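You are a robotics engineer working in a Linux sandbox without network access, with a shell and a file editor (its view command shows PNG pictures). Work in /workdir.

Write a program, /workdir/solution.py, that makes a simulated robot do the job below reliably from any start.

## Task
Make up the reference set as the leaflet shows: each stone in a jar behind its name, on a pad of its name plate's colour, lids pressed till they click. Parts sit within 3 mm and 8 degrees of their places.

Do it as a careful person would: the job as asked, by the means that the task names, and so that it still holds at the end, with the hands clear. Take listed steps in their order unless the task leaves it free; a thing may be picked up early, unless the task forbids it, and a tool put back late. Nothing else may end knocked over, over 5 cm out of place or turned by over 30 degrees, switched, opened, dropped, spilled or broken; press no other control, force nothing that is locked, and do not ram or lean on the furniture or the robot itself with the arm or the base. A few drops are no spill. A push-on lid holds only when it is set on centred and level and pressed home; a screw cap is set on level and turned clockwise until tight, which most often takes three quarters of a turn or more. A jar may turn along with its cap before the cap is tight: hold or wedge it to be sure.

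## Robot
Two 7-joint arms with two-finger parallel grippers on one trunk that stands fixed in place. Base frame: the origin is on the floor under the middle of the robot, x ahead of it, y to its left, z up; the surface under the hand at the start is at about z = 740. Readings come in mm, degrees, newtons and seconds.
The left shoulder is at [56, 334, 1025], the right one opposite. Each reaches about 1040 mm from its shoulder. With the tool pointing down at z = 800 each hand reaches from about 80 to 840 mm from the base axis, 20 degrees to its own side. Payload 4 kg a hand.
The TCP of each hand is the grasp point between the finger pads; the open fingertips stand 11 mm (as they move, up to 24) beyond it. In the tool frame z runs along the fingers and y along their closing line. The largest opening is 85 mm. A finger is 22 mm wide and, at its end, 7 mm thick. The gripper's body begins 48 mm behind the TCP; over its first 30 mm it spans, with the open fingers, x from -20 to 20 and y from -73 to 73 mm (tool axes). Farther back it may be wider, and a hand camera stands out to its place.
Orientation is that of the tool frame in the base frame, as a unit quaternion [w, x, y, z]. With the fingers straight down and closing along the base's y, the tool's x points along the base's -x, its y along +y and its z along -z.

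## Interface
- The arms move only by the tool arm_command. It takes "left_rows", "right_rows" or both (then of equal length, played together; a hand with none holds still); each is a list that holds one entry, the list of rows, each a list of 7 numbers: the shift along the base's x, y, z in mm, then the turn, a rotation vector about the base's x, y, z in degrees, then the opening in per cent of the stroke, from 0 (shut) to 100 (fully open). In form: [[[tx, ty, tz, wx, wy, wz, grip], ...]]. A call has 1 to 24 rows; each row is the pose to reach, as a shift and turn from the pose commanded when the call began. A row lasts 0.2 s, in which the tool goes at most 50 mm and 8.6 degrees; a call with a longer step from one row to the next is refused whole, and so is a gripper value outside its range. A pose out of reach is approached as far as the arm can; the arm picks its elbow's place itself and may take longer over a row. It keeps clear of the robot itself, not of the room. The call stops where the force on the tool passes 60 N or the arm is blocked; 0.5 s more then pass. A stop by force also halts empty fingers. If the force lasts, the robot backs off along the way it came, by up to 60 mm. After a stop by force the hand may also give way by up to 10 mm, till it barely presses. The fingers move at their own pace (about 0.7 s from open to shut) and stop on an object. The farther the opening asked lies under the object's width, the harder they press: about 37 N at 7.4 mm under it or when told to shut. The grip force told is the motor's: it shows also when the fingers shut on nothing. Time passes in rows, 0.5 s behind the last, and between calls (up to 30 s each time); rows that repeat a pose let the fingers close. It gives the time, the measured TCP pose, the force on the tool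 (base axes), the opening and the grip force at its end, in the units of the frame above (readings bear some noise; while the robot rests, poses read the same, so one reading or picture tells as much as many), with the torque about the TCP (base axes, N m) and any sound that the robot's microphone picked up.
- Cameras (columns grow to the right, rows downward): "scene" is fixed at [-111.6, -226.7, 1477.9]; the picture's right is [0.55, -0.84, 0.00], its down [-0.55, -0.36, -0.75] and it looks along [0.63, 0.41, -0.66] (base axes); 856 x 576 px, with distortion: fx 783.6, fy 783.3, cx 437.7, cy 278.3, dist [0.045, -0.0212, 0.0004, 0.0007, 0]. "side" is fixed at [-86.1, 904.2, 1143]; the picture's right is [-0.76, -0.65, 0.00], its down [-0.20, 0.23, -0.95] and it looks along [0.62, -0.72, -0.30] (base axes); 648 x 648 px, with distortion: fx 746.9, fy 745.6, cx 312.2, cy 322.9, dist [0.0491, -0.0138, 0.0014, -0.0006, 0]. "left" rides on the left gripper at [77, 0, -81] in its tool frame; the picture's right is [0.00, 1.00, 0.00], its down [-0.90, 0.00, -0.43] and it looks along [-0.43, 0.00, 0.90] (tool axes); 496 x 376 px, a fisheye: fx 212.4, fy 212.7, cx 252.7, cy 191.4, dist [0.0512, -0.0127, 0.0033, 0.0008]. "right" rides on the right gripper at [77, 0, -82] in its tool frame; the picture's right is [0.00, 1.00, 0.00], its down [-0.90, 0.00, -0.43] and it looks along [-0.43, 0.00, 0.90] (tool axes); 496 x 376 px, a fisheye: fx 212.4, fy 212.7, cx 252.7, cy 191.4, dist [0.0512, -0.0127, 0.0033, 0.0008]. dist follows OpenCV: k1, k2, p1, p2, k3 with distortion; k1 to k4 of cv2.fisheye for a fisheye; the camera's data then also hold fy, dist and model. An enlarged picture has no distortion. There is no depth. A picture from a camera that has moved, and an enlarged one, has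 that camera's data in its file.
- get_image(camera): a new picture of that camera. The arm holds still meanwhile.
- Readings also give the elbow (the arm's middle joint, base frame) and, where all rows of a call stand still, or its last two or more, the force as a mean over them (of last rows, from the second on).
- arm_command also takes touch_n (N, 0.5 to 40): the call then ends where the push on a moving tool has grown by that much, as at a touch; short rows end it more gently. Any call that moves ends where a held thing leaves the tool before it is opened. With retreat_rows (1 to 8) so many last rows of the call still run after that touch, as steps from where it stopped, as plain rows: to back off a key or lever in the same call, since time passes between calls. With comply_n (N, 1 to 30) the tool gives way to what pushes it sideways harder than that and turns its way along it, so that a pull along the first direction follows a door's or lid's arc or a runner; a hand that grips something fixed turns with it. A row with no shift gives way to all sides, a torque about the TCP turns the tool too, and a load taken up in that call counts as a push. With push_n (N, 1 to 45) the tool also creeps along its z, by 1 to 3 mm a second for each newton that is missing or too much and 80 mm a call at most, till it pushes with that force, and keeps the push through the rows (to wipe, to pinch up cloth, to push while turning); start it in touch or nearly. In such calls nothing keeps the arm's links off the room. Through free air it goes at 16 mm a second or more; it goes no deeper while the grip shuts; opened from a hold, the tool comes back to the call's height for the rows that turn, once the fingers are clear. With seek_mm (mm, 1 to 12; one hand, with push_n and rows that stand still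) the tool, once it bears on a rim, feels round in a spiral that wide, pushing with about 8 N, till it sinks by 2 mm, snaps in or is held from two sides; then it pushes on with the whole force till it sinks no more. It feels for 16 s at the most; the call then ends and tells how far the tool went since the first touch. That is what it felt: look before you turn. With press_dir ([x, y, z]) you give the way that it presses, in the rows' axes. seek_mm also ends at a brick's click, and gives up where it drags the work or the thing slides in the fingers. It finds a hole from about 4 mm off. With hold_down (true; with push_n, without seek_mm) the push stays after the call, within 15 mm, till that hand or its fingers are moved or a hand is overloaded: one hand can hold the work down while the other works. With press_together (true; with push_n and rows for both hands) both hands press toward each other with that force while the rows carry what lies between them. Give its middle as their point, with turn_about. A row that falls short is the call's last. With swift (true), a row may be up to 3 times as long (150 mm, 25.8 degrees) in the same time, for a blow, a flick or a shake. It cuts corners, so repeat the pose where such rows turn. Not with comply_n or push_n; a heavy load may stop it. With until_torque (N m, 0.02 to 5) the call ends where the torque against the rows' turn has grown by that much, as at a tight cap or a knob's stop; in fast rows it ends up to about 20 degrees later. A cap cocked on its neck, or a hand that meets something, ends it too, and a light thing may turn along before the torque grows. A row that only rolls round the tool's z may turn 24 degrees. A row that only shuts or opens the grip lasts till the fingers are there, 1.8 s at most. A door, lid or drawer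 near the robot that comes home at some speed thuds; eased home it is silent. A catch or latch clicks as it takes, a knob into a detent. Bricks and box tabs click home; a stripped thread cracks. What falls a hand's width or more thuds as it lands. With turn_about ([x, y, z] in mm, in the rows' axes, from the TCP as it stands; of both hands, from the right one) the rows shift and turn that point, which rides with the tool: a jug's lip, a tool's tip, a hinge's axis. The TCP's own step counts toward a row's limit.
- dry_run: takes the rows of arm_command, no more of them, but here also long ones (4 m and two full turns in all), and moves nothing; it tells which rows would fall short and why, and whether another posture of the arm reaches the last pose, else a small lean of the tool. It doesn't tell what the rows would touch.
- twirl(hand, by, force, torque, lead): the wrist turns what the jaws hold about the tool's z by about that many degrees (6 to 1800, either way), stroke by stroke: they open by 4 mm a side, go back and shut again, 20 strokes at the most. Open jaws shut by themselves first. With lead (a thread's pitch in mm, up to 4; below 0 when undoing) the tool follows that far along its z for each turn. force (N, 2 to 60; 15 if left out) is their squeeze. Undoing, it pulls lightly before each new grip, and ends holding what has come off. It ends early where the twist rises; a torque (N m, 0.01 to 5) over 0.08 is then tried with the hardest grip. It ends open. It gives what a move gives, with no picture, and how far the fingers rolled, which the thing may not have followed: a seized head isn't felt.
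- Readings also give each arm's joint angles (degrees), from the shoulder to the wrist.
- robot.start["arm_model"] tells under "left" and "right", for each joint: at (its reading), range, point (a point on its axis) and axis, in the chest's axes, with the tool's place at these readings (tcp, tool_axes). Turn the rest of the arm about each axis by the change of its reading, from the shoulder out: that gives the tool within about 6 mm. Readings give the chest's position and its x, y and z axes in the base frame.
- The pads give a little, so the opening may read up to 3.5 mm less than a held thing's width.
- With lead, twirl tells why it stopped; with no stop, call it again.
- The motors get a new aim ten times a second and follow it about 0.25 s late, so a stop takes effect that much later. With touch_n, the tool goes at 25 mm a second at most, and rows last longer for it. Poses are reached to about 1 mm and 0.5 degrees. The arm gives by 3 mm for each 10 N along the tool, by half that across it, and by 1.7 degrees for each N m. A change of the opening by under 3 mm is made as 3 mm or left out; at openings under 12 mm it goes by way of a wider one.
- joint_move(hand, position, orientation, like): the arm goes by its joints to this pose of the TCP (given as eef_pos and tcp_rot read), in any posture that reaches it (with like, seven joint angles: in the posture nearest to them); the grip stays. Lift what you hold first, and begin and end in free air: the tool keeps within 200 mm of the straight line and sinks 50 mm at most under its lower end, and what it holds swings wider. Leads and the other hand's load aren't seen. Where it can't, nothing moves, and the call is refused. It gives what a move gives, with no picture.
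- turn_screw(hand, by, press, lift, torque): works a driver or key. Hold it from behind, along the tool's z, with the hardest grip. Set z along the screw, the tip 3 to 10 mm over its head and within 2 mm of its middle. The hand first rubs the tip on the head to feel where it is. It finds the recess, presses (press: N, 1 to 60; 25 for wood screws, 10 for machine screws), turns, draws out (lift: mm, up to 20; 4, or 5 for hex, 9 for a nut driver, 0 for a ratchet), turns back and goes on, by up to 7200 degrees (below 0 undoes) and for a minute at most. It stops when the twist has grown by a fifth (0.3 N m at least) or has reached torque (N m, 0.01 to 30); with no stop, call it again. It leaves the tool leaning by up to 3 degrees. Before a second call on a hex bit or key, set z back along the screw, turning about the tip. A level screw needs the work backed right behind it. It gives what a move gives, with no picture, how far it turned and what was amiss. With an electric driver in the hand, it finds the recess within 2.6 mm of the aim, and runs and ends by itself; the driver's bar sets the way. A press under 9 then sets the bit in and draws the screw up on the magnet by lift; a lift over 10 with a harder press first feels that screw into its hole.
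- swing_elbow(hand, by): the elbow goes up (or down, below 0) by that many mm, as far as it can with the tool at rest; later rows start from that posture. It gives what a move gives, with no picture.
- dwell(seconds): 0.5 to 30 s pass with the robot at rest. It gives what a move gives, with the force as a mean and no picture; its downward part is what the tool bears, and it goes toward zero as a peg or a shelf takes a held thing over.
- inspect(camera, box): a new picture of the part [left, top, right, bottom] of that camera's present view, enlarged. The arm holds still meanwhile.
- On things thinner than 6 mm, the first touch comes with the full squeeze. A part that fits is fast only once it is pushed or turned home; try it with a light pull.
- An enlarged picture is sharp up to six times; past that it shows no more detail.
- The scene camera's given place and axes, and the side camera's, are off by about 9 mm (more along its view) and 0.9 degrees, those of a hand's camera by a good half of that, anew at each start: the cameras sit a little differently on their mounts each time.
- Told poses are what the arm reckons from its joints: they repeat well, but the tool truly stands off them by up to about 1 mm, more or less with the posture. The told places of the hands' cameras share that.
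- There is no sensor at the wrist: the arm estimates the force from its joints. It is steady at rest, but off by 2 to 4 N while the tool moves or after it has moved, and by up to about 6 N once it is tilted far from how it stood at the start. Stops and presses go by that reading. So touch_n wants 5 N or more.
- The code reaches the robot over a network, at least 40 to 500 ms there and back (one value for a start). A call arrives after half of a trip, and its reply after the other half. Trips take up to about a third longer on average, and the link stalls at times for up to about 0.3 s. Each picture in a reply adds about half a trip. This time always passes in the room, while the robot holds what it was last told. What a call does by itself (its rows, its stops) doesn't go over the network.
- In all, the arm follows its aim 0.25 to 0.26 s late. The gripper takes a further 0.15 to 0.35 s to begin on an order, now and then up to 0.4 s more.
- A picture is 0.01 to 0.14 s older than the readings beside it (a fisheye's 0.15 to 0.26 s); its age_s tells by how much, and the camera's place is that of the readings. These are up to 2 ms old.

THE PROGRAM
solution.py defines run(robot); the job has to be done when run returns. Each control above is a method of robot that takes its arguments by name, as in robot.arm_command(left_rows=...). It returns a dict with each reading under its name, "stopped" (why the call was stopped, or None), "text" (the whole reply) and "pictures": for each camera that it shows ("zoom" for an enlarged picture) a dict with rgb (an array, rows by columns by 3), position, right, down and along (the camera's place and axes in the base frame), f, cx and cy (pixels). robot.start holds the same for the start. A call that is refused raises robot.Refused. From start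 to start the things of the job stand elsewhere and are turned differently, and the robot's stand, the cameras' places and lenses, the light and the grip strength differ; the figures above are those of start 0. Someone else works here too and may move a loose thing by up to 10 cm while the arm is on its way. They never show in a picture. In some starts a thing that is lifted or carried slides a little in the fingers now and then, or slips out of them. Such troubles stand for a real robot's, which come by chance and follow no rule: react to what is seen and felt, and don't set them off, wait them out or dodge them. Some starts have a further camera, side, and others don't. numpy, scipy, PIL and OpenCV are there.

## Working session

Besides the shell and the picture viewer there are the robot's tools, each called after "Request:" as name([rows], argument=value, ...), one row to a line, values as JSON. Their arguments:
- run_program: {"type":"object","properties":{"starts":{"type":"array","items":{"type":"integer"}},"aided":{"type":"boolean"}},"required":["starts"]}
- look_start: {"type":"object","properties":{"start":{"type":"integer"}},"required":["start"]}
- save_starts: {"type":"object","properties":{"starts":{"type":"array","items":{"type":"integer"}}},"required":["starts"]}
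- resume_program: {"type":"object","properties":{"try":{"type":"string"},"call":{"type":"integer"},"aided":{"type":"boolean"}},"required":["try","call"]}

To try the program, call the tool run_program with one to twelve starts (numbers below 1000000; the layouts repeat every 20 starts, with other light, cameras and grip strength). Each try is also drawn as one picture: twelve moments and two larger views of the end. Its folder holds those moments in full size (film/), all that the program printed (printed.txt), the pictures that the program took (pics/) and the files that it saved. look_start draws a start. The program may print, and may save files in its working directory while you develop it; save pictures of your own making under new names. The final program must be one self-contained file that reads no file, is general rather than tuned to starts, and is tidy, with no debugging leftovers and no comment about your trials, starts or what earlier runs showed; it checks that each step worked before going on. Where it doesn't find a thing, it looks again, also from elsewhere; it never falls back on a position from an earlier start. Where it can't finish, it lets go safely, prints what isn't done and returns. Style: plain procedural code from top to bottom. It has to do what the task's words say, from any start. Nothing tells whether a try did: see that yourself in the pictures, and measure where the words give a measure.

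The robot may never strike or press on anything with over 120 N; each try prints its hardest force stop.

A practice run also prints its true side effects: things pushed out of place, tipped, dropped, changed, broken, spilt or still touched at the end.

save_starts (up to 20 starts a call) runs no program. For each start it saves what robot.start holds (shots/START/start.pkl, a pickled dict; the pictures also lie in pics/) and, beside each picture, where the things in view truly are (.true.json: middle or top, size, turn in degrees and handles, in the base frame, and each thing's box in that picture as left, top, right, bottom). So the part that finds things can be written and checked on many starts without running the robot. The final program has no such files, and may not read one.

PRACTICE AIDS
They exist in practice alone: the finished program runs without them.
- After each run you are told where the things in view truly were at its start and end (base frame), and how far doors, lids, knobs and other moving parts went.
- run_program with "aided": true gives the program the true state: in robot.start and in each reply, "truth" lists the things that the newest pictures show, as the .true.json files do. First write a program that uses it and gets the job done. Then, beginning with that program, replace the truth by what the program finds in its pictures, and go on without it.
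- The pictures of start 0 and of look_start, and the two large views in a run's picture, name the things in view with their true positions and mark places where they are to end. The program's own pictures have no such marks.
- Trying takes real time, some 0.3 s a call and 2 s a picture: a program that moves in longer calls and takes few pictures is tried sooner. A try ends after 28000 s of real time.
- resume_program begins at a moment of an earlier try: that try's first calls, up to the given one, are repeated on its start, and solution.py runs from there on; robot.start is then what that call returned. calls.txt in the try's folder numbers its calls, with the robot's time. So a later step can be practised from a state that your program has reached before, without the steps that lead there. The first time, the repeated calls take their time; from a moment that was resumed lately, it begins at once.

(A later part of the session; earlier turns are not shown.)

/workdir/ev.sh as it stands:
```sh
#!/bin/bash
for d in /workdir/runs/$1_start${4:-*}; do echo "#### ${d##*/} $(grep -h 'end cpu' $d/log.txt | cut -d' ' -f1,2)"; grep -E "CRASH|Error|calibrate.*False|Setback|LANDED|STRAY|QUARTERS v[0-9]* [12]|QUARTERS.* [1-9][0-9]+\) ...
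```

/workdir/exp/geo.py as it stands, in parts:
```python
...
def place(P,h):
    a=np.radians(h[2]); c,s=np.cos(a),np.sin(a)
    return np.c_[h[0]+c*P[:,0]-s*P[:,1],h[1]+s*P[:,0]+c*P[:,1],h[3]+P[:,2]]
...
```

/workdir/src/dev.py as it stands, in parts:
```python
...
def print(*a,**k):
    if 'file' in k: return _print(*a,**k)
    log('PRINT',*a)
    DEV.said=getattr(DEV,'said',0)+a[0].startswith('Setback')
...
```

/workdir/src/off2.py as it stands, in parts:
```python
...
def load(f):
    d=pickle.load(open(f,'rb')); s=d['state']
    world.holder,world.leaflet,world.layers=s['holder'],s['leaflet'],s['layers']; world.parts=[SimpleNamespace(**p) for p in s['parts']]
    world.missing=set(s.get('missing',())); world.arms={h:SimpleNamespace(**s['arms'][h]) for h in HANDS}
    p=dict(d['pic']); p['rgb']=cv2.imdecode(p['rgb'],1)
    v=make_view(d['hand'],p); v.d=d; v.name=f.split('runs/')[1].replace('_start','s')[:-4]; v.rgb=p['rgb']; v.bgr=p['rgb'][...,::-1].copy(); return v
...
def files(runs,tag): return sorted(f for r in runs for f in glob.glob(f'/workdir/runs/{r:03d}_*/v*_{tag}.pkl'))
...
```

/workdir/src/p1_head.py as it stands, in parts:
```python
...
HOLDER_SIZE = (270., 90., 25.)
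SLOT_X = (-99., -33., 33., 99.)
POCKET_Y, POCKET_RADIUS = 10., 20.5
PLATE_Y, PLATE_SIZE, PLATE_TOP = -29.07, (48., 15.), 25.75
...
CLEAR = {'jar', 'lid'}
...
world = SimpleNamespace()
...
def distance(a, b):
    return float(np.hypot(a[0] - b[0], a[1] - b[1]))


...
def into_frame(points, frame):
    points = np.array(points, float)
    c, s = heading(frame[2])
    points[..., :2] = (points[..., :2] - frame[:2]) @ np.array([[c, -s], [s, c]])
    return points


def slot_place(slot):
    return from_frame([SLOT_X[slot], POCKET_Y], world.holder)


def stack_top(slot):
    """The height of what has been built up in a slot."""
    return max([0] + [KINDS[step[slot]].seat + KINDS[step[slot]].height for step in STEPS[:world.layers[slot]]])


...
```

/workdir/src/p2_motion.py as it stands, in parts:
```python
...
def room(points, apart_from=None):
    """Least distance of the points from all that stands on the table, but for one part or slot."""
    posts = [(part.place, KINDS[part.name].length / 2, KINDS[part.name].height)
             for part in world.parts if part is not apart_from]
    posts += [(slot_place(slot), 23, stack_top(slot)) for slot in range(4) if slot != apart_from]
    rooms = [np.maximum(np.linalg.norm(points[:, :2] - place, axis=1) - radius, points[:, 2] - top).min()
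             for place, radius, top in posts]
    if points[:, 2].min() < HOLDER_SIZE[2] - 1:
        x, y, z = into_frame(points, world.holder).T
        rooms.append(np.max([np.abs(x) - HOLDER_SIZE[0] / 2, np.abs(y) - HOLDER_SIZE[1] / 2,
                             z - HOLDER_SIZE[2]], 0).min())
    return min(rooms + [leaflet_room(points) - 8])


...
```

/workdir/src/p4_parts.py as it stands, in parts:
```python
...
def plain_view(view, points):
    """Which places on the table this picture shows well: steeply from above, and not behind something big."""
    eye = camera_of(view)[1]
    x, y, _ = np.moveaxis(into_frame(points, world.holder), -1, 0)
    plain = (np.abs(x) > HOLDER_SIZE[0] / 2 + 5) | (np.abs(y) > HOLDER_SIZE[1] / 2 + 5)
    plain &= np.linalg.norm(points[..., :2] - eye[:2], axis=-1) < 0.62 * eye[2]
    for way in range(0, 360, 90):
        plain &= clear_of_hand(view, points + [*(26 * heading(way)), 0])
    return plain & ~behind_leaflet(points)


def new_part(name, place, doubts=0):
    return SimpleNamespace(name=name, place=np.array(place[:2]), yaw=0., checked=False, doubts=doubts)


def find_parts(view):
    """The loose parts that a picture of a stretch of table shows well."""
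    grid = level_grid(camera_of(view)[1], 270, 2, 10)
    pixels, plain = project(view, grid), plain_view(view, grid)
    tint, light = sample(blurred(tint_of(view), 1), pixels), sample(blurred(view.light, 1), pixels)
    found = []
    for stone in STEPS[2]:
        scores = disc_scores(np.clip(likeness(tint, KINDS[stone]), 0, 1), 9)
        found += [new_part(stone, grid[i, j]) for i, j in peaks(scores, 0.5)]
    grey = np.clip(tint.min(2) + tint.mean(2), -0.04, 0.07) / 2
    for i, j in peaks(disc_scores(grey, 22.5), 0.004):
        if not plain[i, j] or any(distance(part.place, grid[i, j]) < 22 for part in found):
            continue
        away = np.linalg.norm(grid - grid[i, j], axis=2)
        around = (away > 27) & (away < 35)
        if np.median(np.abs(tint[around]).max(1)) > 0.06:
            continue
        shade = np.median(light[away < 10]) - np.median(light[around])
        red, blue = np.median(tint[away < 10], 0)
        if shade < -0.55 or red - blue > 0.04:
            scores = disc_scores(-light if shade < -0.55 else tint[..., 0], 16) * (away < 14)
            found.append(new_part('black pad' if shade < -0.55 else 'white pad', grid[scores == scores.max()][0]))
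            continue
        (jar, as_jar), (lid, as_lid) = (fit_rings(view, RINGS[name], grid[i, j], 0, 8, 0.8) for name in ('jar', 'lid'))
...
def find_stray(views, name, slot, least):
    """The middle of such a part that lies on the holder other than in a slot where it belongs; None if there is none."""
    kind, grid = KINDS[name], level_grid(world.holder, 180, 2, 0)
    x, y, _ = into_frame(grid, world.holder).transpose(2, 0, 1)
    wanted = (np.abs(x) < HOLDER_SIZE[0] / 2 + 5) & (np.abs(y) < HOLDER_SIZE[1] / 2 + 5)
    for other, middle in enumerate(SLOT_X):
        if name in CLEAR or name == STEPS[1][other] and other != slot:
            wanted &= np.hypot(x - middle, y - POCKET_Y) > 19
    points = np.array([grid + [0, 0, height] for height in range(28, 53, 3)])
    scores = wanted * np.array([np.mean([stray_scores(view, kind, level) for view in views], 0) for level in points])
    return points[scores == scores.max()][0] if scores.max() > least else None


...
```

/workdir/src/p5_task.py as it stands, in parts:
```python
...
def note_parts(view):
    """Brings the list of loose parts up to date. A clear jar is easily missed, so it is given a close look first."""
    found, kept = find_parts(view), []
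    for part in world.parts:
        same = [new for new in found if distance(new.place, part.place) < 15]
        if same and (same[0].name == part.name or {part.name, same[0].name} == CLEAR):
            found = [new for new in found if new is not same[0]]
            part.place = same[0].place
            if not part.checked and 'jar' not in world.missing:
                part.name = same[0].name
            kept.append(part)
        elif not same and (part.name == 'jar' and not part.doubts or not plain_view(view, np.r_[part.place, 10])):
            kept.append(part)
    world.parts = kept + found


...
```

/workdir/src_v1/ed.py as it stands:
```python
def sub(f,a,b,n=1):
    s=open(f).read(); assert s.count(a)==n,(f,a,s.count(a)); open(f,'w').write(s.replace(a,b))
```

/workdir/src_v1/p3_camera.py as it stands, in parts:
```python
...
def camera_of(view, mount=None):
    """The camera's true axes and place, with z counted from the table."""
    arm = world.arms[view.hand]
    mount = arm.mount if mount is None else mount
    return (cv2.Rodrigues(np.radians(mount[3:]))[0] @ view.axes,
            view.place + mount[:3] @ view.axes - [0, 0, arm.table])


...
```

Request:
run_program(starts=[67,68,69,70,71,72,73,74], aided=true)

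```text
start 67: the program ran to its end; ended at 1333 s after 759 calls; force stops 0; side effects: none; picture: runs/032_start67/film.png
truly, at the start (base frame, mm): jar holder middle [373.0, 182.0, 752.0], turned -171.0 degrees; gem jar middle [393.0, 343.0, 751.0], turned -108.0 degrees; jar pad middle [581.0, 135.0, 751.0], turned -120.0 degrees; jade stone middle [616.0, -36.0, 746.0], turned -107.0 degrees; gem jar middle [472.0, 383.0, 751.0], turned -77.0 degrees; jar pad middle [553.0, 245.0, 751.0], turned -86.0 degrees; amber stone middle [442.0, 77.0, 746.0], turned -46.0 degrees; gem jar middle [581.0, 330.0, 751.0], turned -87.0 degrees; jar pad middle [632.0, 78.0, 751.0], turned -76.0 degrees; lapis stone middle [470.0, 2.0, 745.0], turned -9.0 degrees; gem jar middle [561.0, 394.0, 751.0], turned -82.0 degrees; jar pad middle [610.0, 197.0, 751.0], turned -47.0 degrees; agate stone middle [349.0, -15.0, 746.0], turned 12.0 degrees; jar lid middle [483.0, -195.0, 752.0], turned -87.0 degrees; jar lid middle [570.0, -244.0, 752.0], turned -109.0 degrees; jar lid middle [656.0, -150.0, 752.0], turned -60.0 degrees
truly, at the end (base frame, mm): jar holder middle [373.0, 182.0, 752.0], turned -171.0 degrees; gem jar middle [473.0, 187.0, 767.0], turned -149.0 degrees; jar pad middle [472.0, 187.0, 771.0], turned -124.0 degrees; jade stone middle [473.0, 187.0, 784.0], turned -170.0 degrees; gem jar middle [407.0, 177.0, 767.0], turned -108.0 degrees; jar pad middle [277.0, 157.0, 771.0], turned -129.0 degrees; amber stone middle [408.0, 177.0, 784.0], turned -173.0 degrees; gem jar middle [342.0, 167.0, 767.0], turned 72.0 degrees; jar pad middle [343.0, 167.0, 771.0], turned 174.0 degrees; lapis stone middle [343.0, 167.0, 783.0], turned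 -42.0 degrees; gem jar middle [277.0, 157.0, 767.0], turned -93.0 degrees; jar pad middle [407.0, 177.0, 771.0], turned -127.0 degrees; agate stone middle [277.0, 157.0, 784.0], turned 9.0 degrees; jar lid middle [277.0, 157.0, 784.0], turned -138.0 degrees; jar lid middle [407.0, 177.0, 784.0], turned -110.0 degrees; jar lid middle [473.0, 187.0, 784.0], turned -41.0 degrees
[4, 4, 4, 4] setbacks 4

start 68: the program ran to its end; ended at 2217 s after 1413 calls; force stops 0; side effects: none; picture: runs/032_start68/film.png
truly, at the start (base frame, mm): jar holder middle [468.0, 127.0, 752.0], turned 56.0 degrees; gem jar middle [407.0, 313.0, 751.0], turned -84.0 degrees; jar pad middle [617.0, 158.0, 751.0], turned -94.0 degrees; jade stone middle [434.0, -74.0, 746.0], turned -110.0 degrees; gem jar middle [495.0, 339.0, 751.0], turned -56.0 degrees; jar pad middle [621.0, 241.0, 751.0], turned -98.0 degrees; amber stone middle [508.0, -96.0, 746.0], turned -87.0 degrees; gem jar middle [588.0, 316.0, 751.0], turned -102.0 degrees; jar pad middle [624.0, 47.0, 751.0], turned -82.0 degrees; lapis stone middle [556.0, -73.0, 745.0], turned -56.0 degrees; gem jar middle [679.0, 423.0, 751.0], turned -106.0 degrees; jar pad middle [627.0, 103.0, 751.0], turned -88.0 degrees; agate stone middle [378.0, -106.0, 746.0], turned 6.0 degrees; jar lid middle [448.0, -258.0, 752.0], turned -151.0 degrees; jar lid middle [595.0, -207.0, 752.0], turned -72.0 degrees; jar lid middle [627.0, -117.0, 752.0], turned -87.0 degrees
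truly, at the end (base frame, mm): jar holder middle [468.0, 127.0, 752.0], turned 56.0 degrees; gem jar middle [514.0, 214.0, 767.0], turned -95.0 degrees; jar pad middle [406.0, 50.0, 771.0], turned -4.0 degrees; jade stone middle [405.0, 51.0, 784.0], turned -123.0 degrees; gem jar middle [405.0, 50.0, 767.0], turned -70.0 degrees; jar pad middle [442.0, 106.0, 771.0], turned -100.0 degrees; amber stone middle [442.0, 106.0, 784.0], turned -124.0 degrees; gem jar middle [478.0, 159.0, 767.0], turned -21.0 degrees; jar pad middle [477.0, 159.0, 771.0], turned 155.0 degrees; lapis stone middle [477.0, 160.0, 783.0], turned -24.0 degrees; gem jar middle [442.0, 105.0, 767.0], turned 50.0 degrees; jar pad middle [514.0, 215.0, 771.0], turned -93.0 degrees; agate stone middle [515.0, 216.0, 784.0], turned 56.0 degrees; jar lid middle [514.0, 214.0, 784.0], turned 6.0 degrees; jar lid middle [442.0, 105.0, 784.0], turned -82.0 degrees; jar lid middle [405.0, 50.0, 784.0], turned 140.0 degrees
[4, 4, 4, 4] setbacks 10

start 69: the program ran to its end; ended at 1076 s after 766 calls; force stops 0; side effects: none; picture: runs/032_start69/film.png
truly, at the start (base frame, mm): jar holder middle [490.0, 65.0, 752.0], turned -103.0 degrees; gem jar middle [464.0, 269.0, 751.0], turned -96.0 degrees; jar pad middle [632.0, 112.0, 751.0], turned -77.0 degrees; jade stone middle [555.0, -190.0, 746.0], turned 160.0 degrees; gem jar middle [395.0, 356.0, 751.0], turned -116.0 degrees; jar pad middle [633.0, 210.0, 751.0], turned -84.0 degrees; amber stone middle [459.0, -115.0, 746.0], turned -109.0 degrees; gem jar middle [583.0, 272.0, 751.0], turned -104.0 degrees; jar pad middle [618.0, 2.0, 751.0], turned -93.0 degrees; lapis stone middle [542.0, -112.0, 745.0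], turned -22.0 degrees; gem jar middle [506.0, 352.0, 751.0], turned -62.0 degrees; jar pad middle [603.0, 55.0, 751.0], turned -79.0 degrees; agate stone middle [401.0, -135.0, 746.0], turned -20.0 degrees; jar lid middle [424.0, -207.0, 752.0], turned -77.0 degrees; jar lid middle [495.0, -287.0, 752.0], turned -156.0 degrees; jar lid middle [723.0, -142.0, 752.0], turned -97.0 degrees
truly, at the end (base frame, mm): jar holder middle [491.0, 65.0, 752.0], turned -104.0 degrees; gem jar middle [508.0, 94.0, 767.0], turned -145.0 degrees; jar pad middle [524.0, 159.0, 771.0], turned -76.0 degrees; jade stone middle [525.0, 159.0, 784.0], turned 76.0 degrees; gem jar middle [493.0, 31.0, 767.0], turned 11.0 degrees; jar pad middle [478.0, -33.0, 771.0], turned -4.0 degrees; amber stone middle [508.0, 94.0, 784.0], turned -104.0 degrees; gem jar middle [524.0, 159.0, 767.0], turned 163.0 degrees; jar pad middle [493.0, 31.0, 771.0], turned -49.0 degrees; lapis stone middle [492.0, 30.0, 783.0], turned -118.0 degrees; gem jar middle [478.0, -34.0, 767.0], turned -85.0 degrees; jar pad middle [507.0, 94.0, 771.0], turned -171.0 degrees; agate stone middle [477.0, -33.0, 784.0], turned 77.0 degrees; jar lid middle [508.0, 94.0, 784.0], turned -21.0 degrees; jar lid middle [493.0, 31.0, 784.0], turned 150.0 degrees; jar lid middle [478.0, -34.0, 784.0], turned -100.0 degrees
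[4, 4, 4, 4] setbacks 4

start 70: the program ran to its end; ended at 940 s after 614 calls; force stops 0; side effects: none; picture: runs/032_start70/film.png
truly, at the start (base frame, mm): jar holder middle [437.0, 204.0, 752.0], turned 9.0 degrees; gem jar middle [437.0, 342.0, 751.0], turned -68.0 degrees; jar pad middle [634.0, 234.0, 751.0], turned -100.0 degrees; jade stone middle [436.0, -40.0, 746.0], turned -141.0 degrees; gem jar middle [491.0, 453.0, 751.0], turned -84.0 degrees; jar pad middle [555.0, 356.0, 751.0], turned -112.0 degrees; amber stone middle [455.0, 38.0, 746.0], turned -44.0 degrees; gem jar middle [636.0, 390.0, 751.0], turned -108.0 degrees; jar pad middle [602.0, 5.0, 751.0], turned 128.0 degrees; lapis stone middle [612.0, -48.0, 745.0], turned 74.0 degrees; gem jar middle [611.0, 480.0, 751.0], turned -67.0 degrees; jar pad middle [638.0, 144.0, 751.0], turned -72.0 degrees; agate stone middle [468.0, -89.0, 746.0], turned -8.0 degrees; jar lid middle [428.0, -183.0, 752.0], turned -89.0 degrees; jar lid middle [538.0, -189.0, 752.0], turned -91.0 degrees; jar lid middle [633.0, -117.0, 752.0], turned -108.0 degrees
truly, at the end (base frame, mm): jar holder middle [437.0, 204.0, 752.0], turned 9.0 degrees; gem jar middle [338.0, 198.0, 767.0], turned 32.0 degrees; jar pad middle [338.0, 197.0, 771.0], turned -7.0 degrees; jade stone middle [338.0, 198.0, 784.0], turned 10.0 degrees; gem jar middle [533.0, 230.0, 767.0], turned -95.0 degrees; jar pad middle [404.0, 208.0, 771.0], turned -76.0 degrees; amber stone middle [404.0, 208.0, 784.0], turned 13.0 degrees; gem jar middle [403.0, 209.0, 767.0], turned -172.0 degrees; jar pad middle [468.0, 219.0, 771.0], turned 47.0 degrees; lapis stone middle [468.0, 219.0, 783.0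], turned -46.0 degrees; gem jar middle [468.0, 219.0, 767.0], turned -48.0 degrees; jar pad middle [533.0, 229.0, 771.0], turned -71.0 degrees; agate stone middle [534.0, 229.0, 784.0], turned 9.0 degrees; jar lid middle [468.0, 219.0, 784.0], turned 141.0 degrees; jar lid middle [533.0, 230.0, 784.0], turned -112.0 degrees; jar lid middle [338.0, 198.0, 784.0], turned 81.0 degrees
[4, 4, 4, 4] setbacks 3

start 71: the program ran to its end; ended at 1979 s after 1299 calls; force stops 0; side effects: none; picture: runs/032_start71/film.png
truly, at the start (base frame, mm): jar holder middle [413.0, 92.0, 752.0], turned -162.0 degrees; gem jar middle [470.0, 270.0, 751.0], turned -92.0 degrees; jar pad middle [616.0, 171.0, 751.0], turned -89.0 degrees; jade stone middle [576.0, -113.0, 746.0], turned -113.0 degrees; gem jar middle [361.0, 335.0, 751.0], turned -56.0 degrees; jar pad middle [608.0, 240.0, 751.0], turned -20.0 degrees; amber stone middle [465.0, -51.0, 746.0], turned -47.0 degrees; gem jar middle [536.0, 277.0, 751.0], turned -78.0 degrees; jar pad middle [534.0, -55.0, 751.0], turned -125.0 degrees; lapis stone middle [629.0, -86.0, 745.0], turned -17.0 degrees; gem jar middle [556.0, 429.0, 751.0], turned -62.0 degrees; jar pad middle [617.0, 31.0, 751.0], turned -80.0 degrees; agate stone middle [420.0, -84.0, 746.0], turned -96.0 degrees; jar lid middle [413.0, -215.0, 752.0], turned -53.0 degrees; jar lid middle [515.0, -225.0, 752.0], turned -100.0 degrees; jar lid middle [685.0, -134.0, 752.0], turned -105.0 degrees
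truly, at the end (base frame, mm): jar holder middle [413.0, 92.0, 752.0], turned -162.0 degrees; gem jar middle [448.0, 93.0, 767.0], turned -125.0 degrees; jar pad middle [512.0, 113.0, 771.0], turned 158.0 degrees; jade stone middle [512.0, 113.0, 784.0], turned -164.0 degrees; gem jar middle [323.0, 52.0, 767.0], turned -161.0 degrees; jar pad middle [448.0, 93.0, 771.0], turned -45.0 degrees; amber stone middle [448.0, 93.0, 784.0], turned -162.0 degrees; gem jar middle [511.0, 112.0, 767.0], turned -122.0 degrees; jar pad middle [386.0, 72.0, 771.0], turned 82.0 degrees; lapis stone middle [386.0, 72.0, 783.0], turned 117.0 degrees; gem jar middle [386.0, 73.0, 767.0], turned 125.0 degrees; jar pad middle [322.0, 52.0, 771.0], turned 75.0 degrees; agate stone middle [322.0, 52.0, 784.0], turned 17.0 degrees; jar lid middle [386.0, 73.0, 784.0], turned -156.0 degrees; jar lid middle [323.0, 52.0, 784.0], turned -103.0 degrees; jar lid middle [511.0, 112.0, 784.0], turned -68.0 degrees
[4, 4, 4, 4] setbacks 12

start 72: the program ran to its end; ended at 1205 s after 725 calls; force stops 0; side effects: none; picture: runs/032_start72/film.png
truly, at the start (base frame, mm): jar holder middle [453.0, 204.0, 752.0], turned -20.0 degrees; gem jar middle [449.0, 343.0, 751.0], turned -99.0 degrees; jar pad middle [663.0, 219.0, 751.0], turned -86.0 degrees; jade stone middle [487.0, 26.0, 746.0], turned -145.0 degrees; gem jar middle [546.0, 371.0, 751.0], turned -104.0 degrees; jar pad middle [666.0, 290.0, 751.0], turned -86.0 degrees; amber stone middle [533.0, 81.0, 746.0], turned -105.0 degrees; gem jar middle [637.0, 372.0, 751.0], turned -81.0 degrees; jar pad middle [668.0, 57.0, 751.0], turned -64.0 degrees; lapis stone middle [581.0, -25.0, 745.0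], turned -9.0 degrees; gem jar middle [609.0, 508.0, 751.0], turned -64.0 degrees; jar pad middle [679.0, 162.0, 751.0], turned -88.0 degrees; agate stone middle [532.0, -57.0, 746.0], turned 10.0 degrees; jar lid middle [459.0, -43.0, 752.0], turned -55.0 degrees; jar lid middle [627.0, -158.0, 752.0], turned -14.0 degrees; jar lid middle [729.0, -79.0, 752.0], turned -73.0 degrees
truly, at the end (base frame, mm): jar holder middle [368.0, 243.0, 752.0], turned -19.0 degrees; gem jar middle [277.0, 284.0, 767.0], turned -28.0 degrees; jar pad middle [277.0, 283.0, 771.0], turned -35.0 degrees; jade stone middle [277.0, 284.0, 784.0], turned -19.0 degrees; gem jar middle [340.0, 263.0, 767.0], turned -22.0 degrees; jar pad middle [340.0, 262.0, 771.0], turned -14.0 degrees; amber stone middle [339.0, 263.0, 784.0], turned -20.0 degrees; gem jar middle [403.0, 242.0, 767.0], turned -171.0 degrees; jar pad middle [402.0, 242.0, 771.0], turned -70.0 degrees; lapis stone middle [403.0, 242.0, 783.0], turned -76.0 degrees; gem jar middle [465.0, 220.0, 767.0], turned -116.0 degrees; jar pad middle [464.0, 220.0, 771.0], turned -89.0 degrees; agate stone middle [464.0, 220.0, 784.0], turned 161.0 degrees; jar lid middle [465.0, 220.0, 784.0], turned -13.0 degrees; jar lid middle [277.0, 284.0, 784.0], turned -174.0 degrees; jar lid middle [340.0, 263.0, 784.0], turned 168.0 degrees
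[4, 4, 4, 4] setbacks 3

start 73: the program ran to its end; ended at 3131 s after 1827 calls; force stops 0; side effects: none; picture: runs/032_start73/film.png
truly, at the start (base frame, mm): jar holder middle [444.0, 146.0, 752.0], turned -81.0 degrees; gem jar middle [460.0, 329.0, 751.0], turned -94.0 degrees; jar pad middle [548.0, 152.0, 751.0], turned -120.0 degrees; jade stone middle [621.0, -12.0, 746.0], turned -132.0 degrees; gem jar middle [393.0, 376.0, 751.0], turned -77.0 degrees; jar pad middle [635.0, 203.0, 751.0], turned -78.0 degrees; amber stone middle [427.0, -33.0, 746.0], turned 145.0 degrees; gem jar middle [565.0, 255.0, 751.0], turned -66.0 degrees; jar pad middle [576.0, 82.0, 751.0], turned -92.0 degrees; lapis stone middle [575.0, 28.0, 745.0], turned -25.0 degrees; gem jar middle [607.0, 433.0, 751.0], turned -51.0 degrees; jar pad middle [643.0, 129.0, 751.0], turned 87.0 degrees; agate stone middle [476.0, -120.0, 746.0], turned -33.0 degrees; jar lid middle [498.0, -235.0, 752.0], turned -54.0 degrees; jar lid middle [570.0, -195.0, 752.0], turned -90.0 degrees; jar lid middle [678.0, -154.0, 752.0], turned -120.0 degrees
truly, at the end (base frame, mm): jar holder middle [443.0, 146.0, 752.0], turned -81.0 degrees; gem jar middle [448.0, 180.0, 767.0], turned -70.0 degrees; jar pad middle [436.0, 246.0, 771.0], turned 43.0 degrees; jade stone middle [436.0, 246.0, 784.0], turned 100.0 degrees; gem jar middle [469.0, 50.0, 767.0], turned 25.0 degrees; jar pad middle [447.0, 180.0, 771.0], turned -72.0 degrees; amber stone middle [447.0, 181.0, 784.0], turned 100.0 degrees; gem jar middle [437.0, 246.0, 767.0], turned -30.0 degrees; jar pad middle [457.0, 117.0, 771.0], turned 149.0 degrees; lapis stone middle [561.0, 127.0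, 727.0], turned 54.0 degrees; gem jar middle [458.0, 116.0, 767.0], turned -142.0 degrees; jar pad middle [469.0, 50.0, 771.0], turned 76.0 degrees; agate stone middle [469.0, 50.0, 784.0], turned -82.0 degrees; jar lid middle [498.0, -235.0, 752.0], turned -54.0 degrees; jar lid middle [570.0, -195.0, 752.0], turned -90.0 degrees; jar lid middle [678.0, -154.0, 752.0], turned -120.0 degrees
[3, 3, 2, 3] setbacks 22

start 74: the program crashed; ended at 549 s after 357 calls; force stops 0; side effects: none; picture: runs/032_start74/film.png
truly, at the start (base frame, mm): jar holder middle [397.0, 163.0, 752.0], turned -10.0 degrees; gem jar middle [474.0, 297.0, 751.0], turned -105.0 degrees; jar pad middle [645.0, 162.0, 751.0], turned -97.0 degrees; jade stone middle [475.0, 2.0, 746.0], turned -89.0 degrees; gem jar middle [387.0, 377.0, 751.0], turned -103.0 degrees; jar pad middle [587.0, 243.0, 751.0], turned -110.0 degrees; amber stone middle [529.0, 20.0, 746.0], turned -98.0 degrees; gem jar middle [660.0, 308.0, 751.0], turned -107.0 degrees; jar pad middle [594.0, 37.0, 751.0], turned -132.0 degrees; lapis stone middle [600.0, -22.0, 745.0], turned -20.0 degrees; gem jar middle [492.0, 448.0, 751.0], turned -103.0 degrees; jar pad middle [584.0, 130.0, 751.0], turned -120.0 degrees; agate stone middle [364.0, -95.0, 746.0], turned 22.0 degrees; jar lid middle [416.0, -183.0, 752.0], turned -107.0 degrees; jar lid middle [485.0, -187.0, 752.0], turned -91.0 degrees; jar lid middle [561.0, -181.0, 752.0], turned -123.0 degrees
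truly, at the end (base frame, mm): jar holder middle [418.0, 230.0, 752.0], turned -16.0 degrees; gem jar middle [390.0, 249.0, 767.0], turned -61.0 degrees; jar pad middle [326.0, 267.0, 771.0], turned -26.0 degrees; jade stone middle [330.0, 256.0, 788.0], turned -20.0 degrees; gem jar middle [326.0, 267.0, 767.0], turned -30.0 degrees; jar pad middle [389.0, 248.0, 771.0], turned -33.0 degrees; amber stone middle [529.0, 20.0, 746.0], turned -98.0 degrees; gem jar middle [453.0, 230.0, 767.0], turned 119.0 degrees; jar pad middle [453.0, 230.0, 771.0], turned 155.0 degrees; lapis stone middle [600.0, -22.0, 745.0], turned -20.0 degrees; gem jar middle [516.0, 213.0, 767.0], turned 171.0 degrees; jar pad middle [517.0, 213.0, 771.0], turned -114.0 degrees; agate stone middle [364.0, -95.0, 746.0], turned 22.0 degrees; jar lid middle [416.0, -183.0, 752.0], turned -107.0 degrees; jar lid middle [485.0, -187.0, 752.0], turned -91.0 degrees; jar lid middle [561.0, -181.0, 752.0], turned -123.0 degrees
Traceback (most recent call last):
  File "solution.py", line 1599, in run
    try: _run(Proxy(robot))
         ~~~~^^^^^^^^^^^^^^
  File "solution.py", line 1509, in run
    if not all([persevere(14, put_in, step, slot) for slot in range(4)]):
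                ~~~~~~~~~^^^^^^^^^^^^^^^^^^^^^^^^
  File "solution.py", line 1492, in persevere
    job(*arguments)
    ~~~^^^^^^^^^^^^
  File "solution.py", line 1625, in put_in
    DEV.slot=(n,s); return _put_in(n,s)
                           ~~~~~~~^^^^^
  File "solution.py", line 1560, in g
    r=f(*a,**k)
  File "solution.py", line 1444, in put_in
    search_for(name, slot)
    ~~~~~~~~~~^^^^^^^^^^^^
  File "solution.py", line 1224, in search_for
    if enough_of(name) or clear_holder(name, slot, least):
                          ~~~~~~~~~~~~^^^^^^^^^^^^^^^^^^^
  File "solution.py", line 1214, in clear_holder
    tips = max(KINDS['pad'].rim + 1 if on_jar else HOLDER_SIZE[2] + 2, middle[2] - 8)
               ~~~~~^^^^^^^
KeyError: 'pad'
```

```bash
cd /workdir; ./ev.sh 032 120 60 6[8]; ./ev.sh 032 120 50 71; ./ev.sh 032 120 44 73
```

```text
#### 032_start68 2217.2 #1413
#100 LANDED jar v28 [([-31, 69], 22, 78)]
#118 STRAY v35 jar None
#118 survey 1
#145 STRAY v46 jar None
#145 survey 2
#203 STRAY v70 jar None
#203 survey 3
#232 STRAY v81 jar None
#232 survey 4
#272 LANDED jar v94 [([-32, 70], 22, 78), ([-8, 9], 36, 0)]
#285 STRAY v101 jar (([455 , 126, 40. ]), ([-6, 9, 40. ]), ([456, 125, 776], -117, 0))
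#285 GRAB left jar [455 126] 25 32
#309 : what looked like a jar is a lid
#325 STRAY v112 jar None
#325 survey 5
#352 STRAY v123 jar None
#352 survey 6
#409 STRAY v147 jar None
#409 survey 7
#438 STRAY v158 jar None
#438 survey 8
#467 : what looked like a jar is a lid
#483 STRAY v177 jar None
#483 survey 9
#510 STRAY v188 jar None
#510 survey 10
#567 STRAY v212 jar None
#567 survey 11
#595 STRAY v223 jar None
#595 survey 12
#614 survey 13
#643 : what looked like a jar is a lid
#658 STRAY v250 jar None
#658 survey 14
#684 STRAY v261 jar None
#684 survey 15
#704 survey 16
#731 : what looked like a jar is a lid
#745 STRAY v288 jar None
#745 survey 17
#774 STRAY v299 jar None
#774 survey 18
#793 survey 19
#821 : what looked like a jar is a lid
#835 STRAY v326 jar None
#835 survey 20
#861 STRAY v337 jar None
#861 survey 21
#881 survey 22
#907 QUARTERS v356 1 jar ([392, 139, 762], 48, 78)
#907 GRAB left jar [391 140] 0 9
#934 QUARTERS v360 2 jar ([530, 453, 751], 47, 180)
#934 GRAB left jar [530 454] 0 9
#955 : fingers did not get a steady hold of jar
#1148 LANDED lapis v415 [([5, -29], 30, 0)]
#1161 STRAY v422 lapis (([495, 114, 28. ]), ([ 5, -29, 28. ]), ([495, 115, 770], -26, 0))
#1161 GRAB left lapis [495 114] 25 27
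#1211 : left hand was stopped: stopped in row 7 (left hand): held thing left tool; commanded pose is now measured one
#1237 GRAB left agate [413 -20 ] 0 2
#### 032_start71 1978.7 #1299
#90 : jar is not where it was seen
#151 LANDED jar v45 [([18, -62], 22, 51)]
#166 STRAY v52 jar None
#166 survey 1
#193 STRAY v63 jar None
#193 survey 2
#251 STRAY v87 jar None
#251 survey 3
#281 : what looked like a jar is a lid
#294 STRAY v106 jar None
#294 survey 4
#320 STRAY v117 jar None
#320 survey 5
#340 survey 6
#369 : what looked like a jar is a lid
#385 STRAY v144 jar None
#385 survey 7
#412 STRAY v155 jar None
#412 survey 8
#432 survey 9
#461 : what looked like a jar is a lid
#477 STRAY v182 jar None
#477 survey 10
#504 STRAY v193 jar None
#504 survey 11
#533 : what looked like a jar is a lid
#548 STRAY v212 jar None
#548 survey 12
#574 STRAY v223 jar None
#574 survey 13
#594 survey 14
#622 : what looked like a jar is a lid
#636 STRAY v250 jar None
#636 survey 15
#665 : what looked like a jar is a lid
#678 STRAY v269 jar None
#678 survey 16
#705 STRAY v280 jar None
#705 survey 17
#725 survey 18
#751 QUARTERS v299 1 jar None
#751 GRAB left jar [369 316] 0 9
#757 : fingers did not get a steady hold of jar
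#775 STRAY v307 jar None
#775 survey 19
#805 : what looked like a jar is a lid
#818 STRAY v326 jar None
#818 survey 20
#844 STRAY v337 jar None
#844 survey 21
#### 032_start73 3130.8 #1827
#99 LANDED jar v28 [([-149, 32], 22, 61), ([-89, 136], 11, 0)]
#112 STRAY v35 jar None
#112 survey 1
#140 STRAY v46 jar None
#140 survey 2
#169 QUARTERS v57 1 jar ([452, 298, 762], -89, 61)
#169 GRAB left jar [454 297] 0 9
#182 : fingers did not get a steady hold of jar
#247 LANDED jar v80 [([-96, 9], 49, 0)]
#277 SEEK ['left tool went since first touch: [-2, 1, -7]']
#330 : what looked like a jar is a lid
#344 STRAY v121 jar None
#344 survey 3
#372 STRAY v132 jar None
#372 survey 4
#401 QUARTERS v143 2 jar ([304, 210, 751], -44, 180)
#401 GRAB left jar [302 215] 0 9
#423 : fingers did not get a steady hold of jar
#480 LANDED white pad v160 [([-69, 33], 39, 15)]
#493 STRAY v167 white pad (([465, 218, 37. ]), ([-67, 35 , 37. ]), ([464, 220, 779], -128, 15))
#493 GRAB left white pad [465 218] 25 29
#625 LANDED jade v202 []
#639 STRAY v209 jade None
#639 survey 5
#727 LANDED lapis v236 [([122, 86], -13, 176)]
#740 STRAY v243 lapis None
#740 survey 6
#767 STRAY v254 lapis None
#767 survey 7
#787 survey 8
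#805 : no lapis is in sight and in reach
#819 STRAY v277 lapis None
#819 survey 9
#847 STRAY v288 lapis None
#847 survey 10
#868 survey 11
#887 : no lapis is in sight and in reach
#901 STRAY v311 lapis None
#901 survey 12
#928 STRAY v322 lapis None
#928 survey 13
#948 survey 14
#966 : no lapis is in sight and in reach
#980 STRAY v345 lapis None
```

```bash
cd /workdir/src; cat > t27.py <<'E'
from off2 import *
from multiprocessing import Pool
def one(f):
    v=load(f)
    if world.holder is None or world.arms[v.hand].table_colour is None or not world.arms[v.hand].calibrated: return None
    P=find_parts(v); out=[]
    T=[t for t in v.d['truth'] if t['centre'][2]<768 and t['centre'][2]>740 and 'holder' not in t['name'] and 'leaf' not in t['name'] and plain_view(v,np.r_[t['centre'][:2],10.])]
    for t in T:
        l=np.abs(into_frame(np.array(t['centre'][:2]),world.holder))-[135,45]
        hit=[p for p in P if distance(p.place,t['centre'])<15]
        out.append((t['name'],t['tilt']>20 and t['tilt']<150,l.max()<40,bool(hit)))
    ghosts=[(v.name,p.name,p.place.round(),into_frame(p.place,world.holder).round(),p.doubts) for p in P if p.name!='lid' and not any(distance(p.place,t['centre'])<18 for t in v.d['truth']) and v.d['truth'] and np.abs(into_frame(p.place,world.holder)/[185,95]).max()<1]
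    return out,ghosts
F=[f for r,s in ((32,68),(32,71),(32,73),(32,72),(30,62),(30,63),(30,66)) for tag in('survey','look_round','sight') for f in glob.glob(f'/workdir/runs/{r:03d}_start{s}/v*_{tag}.pkl')]+files([20,22],'sight')
with Pool(8) as p: R=[r for r in p.map(one,F) if r]
from collections import Counter
C=Counter(o for r in R for o in r[0])
for k in sorted({k[:3] for k in C}): print(k,C[k+(True,)],C[k+(False,)])
G=[g for r in R for g in r[1]]; print(len(G),len(R)); [print(g) for g in G[:14]]
E
python3 t27.py; python3 - <<'E'
from ed import sub
p2,p4,p5='p2_motion.py','p4_parts.py','p5_task.py'
sub(p2,'''def stack_top(slot):''','''def off_holder(points):
    """How far the points lie outside the holder's outline, seen from above."""
    return (np.abs(into_frame(points, world.holder)[..., :2]) - np.array(HOLDER_SIZE[:2]) / 2).max(-1)


def stack_top(slot):''')
sub(p2,'''        x, y, z = into_frame(points, world.holder).T
        rooms.append(np.max([np.abs(x) - HOLDER_SIZE[0] / 2, np.abs(y) - HOLDER_SIZE[1] / 2,
                             z - HOLDER_SIZE[2]], 0).min())
''','''        rooms.append(np.maximum(off_holder(points), points[:, 2] - HOLDER_SIZE[2]).min())
''')
sub(p4,'''    x, y, _ = np.moveaxis(into_frame(points, world.holder), -1, 0)
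    plain = (np.abs(x) > HOLDER_SIZE[0] / 2 + 5) | (np.abs(y) > HOLDER_SIZE[1] / 2 + 5)
    plain &= np.linalg.norm(points[..., :2] - eye[:2], axis=-1) < 0.62 * eye[2]
''','''    plain = (off_holder(points) > 5) & (np.linalg.norm(points[..., :2] - eye[:2], axis=-1) < 0.62 * eye[2])
''')
sub(p4,'''def new_part(''','''def shows_holder(view, points):
    """Which points are on a line of sight that meets the holder."""
    eye = camera_of(view)[1]
    return np.any([off_holder(eye + (points - eye) * (eye[2] - height) / (eye[2] - points[..., 2:])) < 3
                   for height in (0, HOLDER_SIZE[2])], 0)


def new_part(''')
sub(p4,'''    grey = np.clip(tint.min(2) + tint.mean(2), -0.04, 0.07) / 2
''','''    bare = ~shows_holder(view, grid)
    grey = bare * np.clip(tint.min(2) + tint.mean(2), -0.04, 0.07) / 2
''')
sub(p4,'''        around = (away > 27) & (away < 35)
        if np.median(''','''        around = (away > 27) & (away < 35) & bare
        if np.median(''')
sub(p4,'''    x, y, _ = into_frame(grid, world.holder).transpose(2, 0, 1)
    wanted = (np.abs(x) < HOLDER_SIZE[0] / 2 + 5) & (np.abs(y) < HOLDER_SIZE[1] / 2 + 5)
    for other, middle in enumerate(SLOT_X):
''','''    wanted = off_holder(grid) < 5
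    for other in range(4):
''')
sub(p4,"np.hypot(x - middle, y - POCKET_Y) > 19","np.linalg.norm(grid[..., :2] - slot_place(other), axis=2) > 19")
sub(p5,"KINDS['pad'].rim + 1","JAR_TOP + 1")
sub('p1_head.py',"POCKET_Y, POCKET_RADIUS = 10., 20.5","POCKET_Y, JAR_TOP = 10., 38.")
sub(p5,"(part.name == 'jar' and not part.doubts or","(part.name in CLEAR and not part.doubts or")
sub(p5,"A clear jar is easily missed, so it is given a close look first.","A clear one is easily missed, so it stays till it is in doubt.")
E
grep -n POCKET_RADIUS p*.py; python3 t27.py
```

```text
('agate stone', False, np.False_) 382 0
('agate stone', False, np.True_) 6 0
('amber stone', False, np.False_) 245 0
('amber stone', False, np.True_) 15 0
('gem jar', False, np.False_) 147 0
('gem jar', False, np.True_) 2 0
('gem jar', True, np.True_) 70 43
('jade stone', False, np.False_) 257 0
('jar lid', False, np.False_) 923 11
('jar lid', True, np.False_) 2 0
('jar lid', True, np.True_) 2 0
('jar pad', False, np.False_) 714 27
('jar pad', False, np.True_) 4 0
('jar pad', True, np.True_) 47 0
('lapis stone', False, np.False_) 219 0
('lapis stone', False, np.True_) 42 0
17 1144
('032s68/v292_survey', 'jar', array([458., -55.]), array([-157.,  -92.]), 1)
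('032s68/v181_survey', 'jar', array([460., -55.]), array([-156.,  -95.]), 1)
('032s68/v127_survey', 'jar', array([367., -28.]), array([-185.,   -2.]), 1)
('032s68/v084_survey', 'jar', array([461., -53.]), array([-154.,  -94.]), 1)
('032s68/v039_survey', 'jar', array([460., -55.]), array([-155.,  -94.]), 1)
('032s68/v028_look_round', 'jar', array([382., 160.]), array([-20.,  89.]), 1)
('032s73/v076_sight', 'jar', array([370., 319.]), array([-183.,  -46.]), 1)
('032s73/v063_sight', 'jar', array([531., 199.]), array([-39.,  94.]), 1)
('030s62/v264_survey', 'jar', array([ 488., -106.]), array([160., -18.]), 1)
('030s62/v163_survey', 'jar', array([556., 138.]), array([-74.,  78.]), 1)
('030s62/v086_survey', 'jar', array([553., 138.]), array([-75.,  76.]), 1)
('030s62/v195_survey', 'jar', array([ 489., -106.]), array([160., -18.]), 1)
('030s62/v197_survey', 'jar', array([588., -34.]), array([101.,  90.]), 1)
('030s62/v164_survey', 'jar', array([577.,  13.]), array([53., 85.]), 1)
p1_head.py:38:POCKET_Y, POCKET_RADIUS = 10., 20.5
('agate stone', False, np.False_) 382 0
('agate stone', False, np.True_) 6 0
('amber stone', False, np.False_) 245 0
('amber stone', False, np.True_) 15 0
('gem jar', False, np.False_) 147 0
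('gem jar', False, np.True_) 2 0
('gem jar', True, np.True_) 70 43
('jade stone', False, np.False_) 257 0
('jar lid', False, np.False_) 923 11
('jar lid', True, np.False_) 2 0
('jar lid', True, np.True_) 2 0
('jar pad', False, np.False_) 714 27
('jar pad', False, np.True_) 4 0
('jar pad', True, np.True_) 47 0
('lapis stone', False, np.False_) 219 0
('lapis stone', False, np.True_) 42 0
17 1144
('032s68/v292_survey', 'jar', array([458., -55.]), array([-157.,  -92.]), 1)
('032s68/v181_survey', 'jar', array([460., -55.]), array([-156.,  -95.]), 1)
('032s68/v127_survey', 'jar', array([367., -28.]), array([-185.,   -2.]), 1)
('032s68/v084_survey', 'jar', array([461., -53.]), array([-154.,  -94.]), 1)
('032s68/v039_survey', 'jar', array([460., -55.]), array([-155.,  -94.]), 1)
('032s68/v028_look_round', 'jar', array([382., 160.]), array([-20.,  89.]), 1)
('032s73/v076_sight', 'jar', array([370., 319.]), array([-183.,  -46.]), 1)
('032s73/v063_sight', 'jar', array([531., 199.]), array([-39.,  94.]), 1)
('030s62/v264_survey', 'jar', array([ 488., -106.]), array([160., -18.]), 1)
('030s62/v163_survey', 'jar', array([556., 138.]), array([-74.,  78.]), 1)
('030s62/v086_survey', 'jar', array([553., 138.]), array([-75.,  76.]), 1)
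('030s62/v195_survey', 'jar', array([ 489., -106.]), array([160., -18.]), 1)
('030s62/v197_survey', 'jar', array([588., -34.]), array([101.,  90.]), 1)
('030s62/v164_survey', 'jar', array([577.,  13.]), array([53., 85.]), 1)Traceback (most recent call last):
  File "<stdin>", line 3, in <module>
  File "/workdir/src/ed.py", line 2, in sub
    s=open(f).read(); assert s.count(a)==n,(f,a,s.count(a)); open(f,'w').write(s.replace(a,b))
                             ^^^^^^^^^^^^^
AssertionError: ('p2_motion.py', 'def stack_top(slot):', 0)
```

```bash
cd /workdir/src; grep -n "def stack_top\|def room\|def off_holder" p*.py; python3 - <<'E'
from ed import sub
p1,p2,p4,p5='p1_head.py','p2_motion.py','p4_parts.py','p5_task.py'
sub(p1,'''def stack_top(slot):''','''def off_holder(points):
    """How far the points lie outside the holder's outline, seen from above."""
    return (np.abs(into_frame(points, world.holder)[..., :2]) - np.array(HOLDER_SIZE[:2]) / 2).max(-1)


def stack_top(slot):''')
sub(p2,'''        x, y, z = into_frame(points, world.holder).T
        rooms.append(np.max([np.abs(x) - HOLDER_SIZE[0] / 2, np.abs(y) - HOLDER_SIZE[1] / 2,
                             z - HOLDER_SIZE[2]], 0).min())
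''','''        rooms.append(np.maximum(off_holder(points), points[:, 2] - HOLDER_SIZE[2]).min())
''')
sub(p4,'''    x, y, _ = np.moveaxis(into_frame(points, world.holder), -1, 0)
    plain = (np.abs(x) > HOLDER_SIZE[0] / 2 + 5) | (np.abs(y) > HOLDER_SIZE[1] / 2 + 5)
    plain &= np.linalg.norm(points[..., :2] - eye[:2], axis=-1) < 0.62 * eye[2]
''','''    plain = (off_holder(points) > 5) & (np.linalg.norm(points[..., :2] - eye[:2], axis=-1) < 0.62 * eye[2])
''')
sub(p4,'''def new_part(''','''def shows_holder(view, points):
    """Which points are on a line of sight that meets the holder."""
    eye = camera_of(view)[1]
    return np.any([off_holder(eye + (points - eye) * (eye[2] - height) / (eye[2] - points[..., 2:])) < 3
                   for height in (0, HOLDER_SIZE[2])], 0)


def new_part(''')
sub(p4,'''    grey = np.clip(tint.min(2) + tint.mean(2), -0.04, 0.07) / 2
''','''    bare = ~shows_holder(view, grid)
    grey = bare * np.clip(tint.min(2) + tint.mean(2), -0.04, 0.07) / 2
''')
sub(p4,'''        around = (away > 27) & (away < 35)
        if np.median(''','''        around = (away > 27) & (away < 35) & bare
        if np.median(''')
sub(p4,'''    x, y, _ = into_frame(grid, world.holder).transpose(2, 0, 1)
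    wanted = (np.abs(x) < HOLDER_SIZE[0] / 2 + 5) & (np.abs(y) < HOLDER_SIZE[1] / 2 + 5)
    for other, middle in enumerate(SLOT_X):
''','''    wanted = off_holder(grid) < 5
    for other in range(4):
''')
sub(p4,"np.hypot(x - middle, y - POCKET_Y) > 19","np.linalg.norm(grid[..., :2] - slot_place(other), axis=2) > 19")
sub(p5,"KINDS['pad'].rim + 1","JAR_TOP + 1")
sub(p1,"POCKET_Y, POCKET_RADIUS = 10., 20.5","POCKET_Y, JAR_TOP = 10., 38.")
sub(p5,"(part.name == 'jar' and not part.doubts or","(part.name in CLEAR and not part.doubts or")
sub(p5,"A clear jar is easily missed, so it is given a close look first.","A clear one is easily missed, so it stays till it is in doubt.")
E
grep -n POCKET_RADIUS p*.py; python3 t27.py
```

```text
p1_head.py:128:def stack_top(slot):
p2_motion.py:147:def room(points, apart_from=None):
p2_motion.py:179:    def room_on_way(a, b):
('agate stone', False, np.False_) 382 0
('agate stone', False, np.True_) 6 0
('amber stone', False, np.False_) 245 0
('amber stone', False, np.True_) 15 0
('gem jar', False, np.False_) 147 0
('gem jar', False, np.True_) 2 0
('gem jar', True, np.True_) 113 0
('jade stone', False, np.False_) 257 0
('jar lid', False, np.False_) 923 11
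('jar lid', True, np.False_) 2 0
('jar lid', True, np.True_) 2 0
('jar pad', False, np.False_) 714 27
('jar pad', False, np.True_) 4 0
('jar pad', True, np.True_) 47 0
('lapis stone', False, np.False_) 219 0
('lapis stone', False, np.True_) 42 0
114 1144
('032s68/v265_survey', 'jar', array([398., -10.]), array([-153.,  -18.]), 1)
('032s68/v268_survey', 'jar', array([581., 185.]), array([111., -63.]), 1)
('032s68/v235_survey', 'jar', array([402., -13.]), array([-153.,  -23.]), 1)
('032s68/v238_survey', 'jar', array([581., 185.]), array([111., -62.]), 1)
('032s68/v314_survey', 'jar', array([566., 163.]), array([ 85., -61.]), 1)
('032s68/v272_survey', 'jar', array([520.,  81.]), array([ -9., -69.]), 1)
('032s68/v292_survey', 'jar', array([400.,  -9.]), array([-151.,  -18.]), 1)
('032s68/v292_survey', 'jar', array([458., -55.]), array([-157.,  -92.]), 1)
('032s68/v130_survey', 'jar', array([520., 283.]), array([159.,  42.]), 1)
('032s68/v120_survey', 'jar', array([519.,  88.]), array([ -4., -65.]), 1)
('032s68/v119_survey', 'jar', array([579., 183.]), array([109., -62.]), 1)
('032s68/v345_survey', 'jar', array([517.,  86.]), array([ -6., -64.]), 1)
('032s68/v151_survey', 'jar', array([396.,  -9.]), array([-153.,  -15.]), 1)
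('032s68/v181_survey', 'jar', array([460., -55.]), array([-156.,  -95.]), 1)
```

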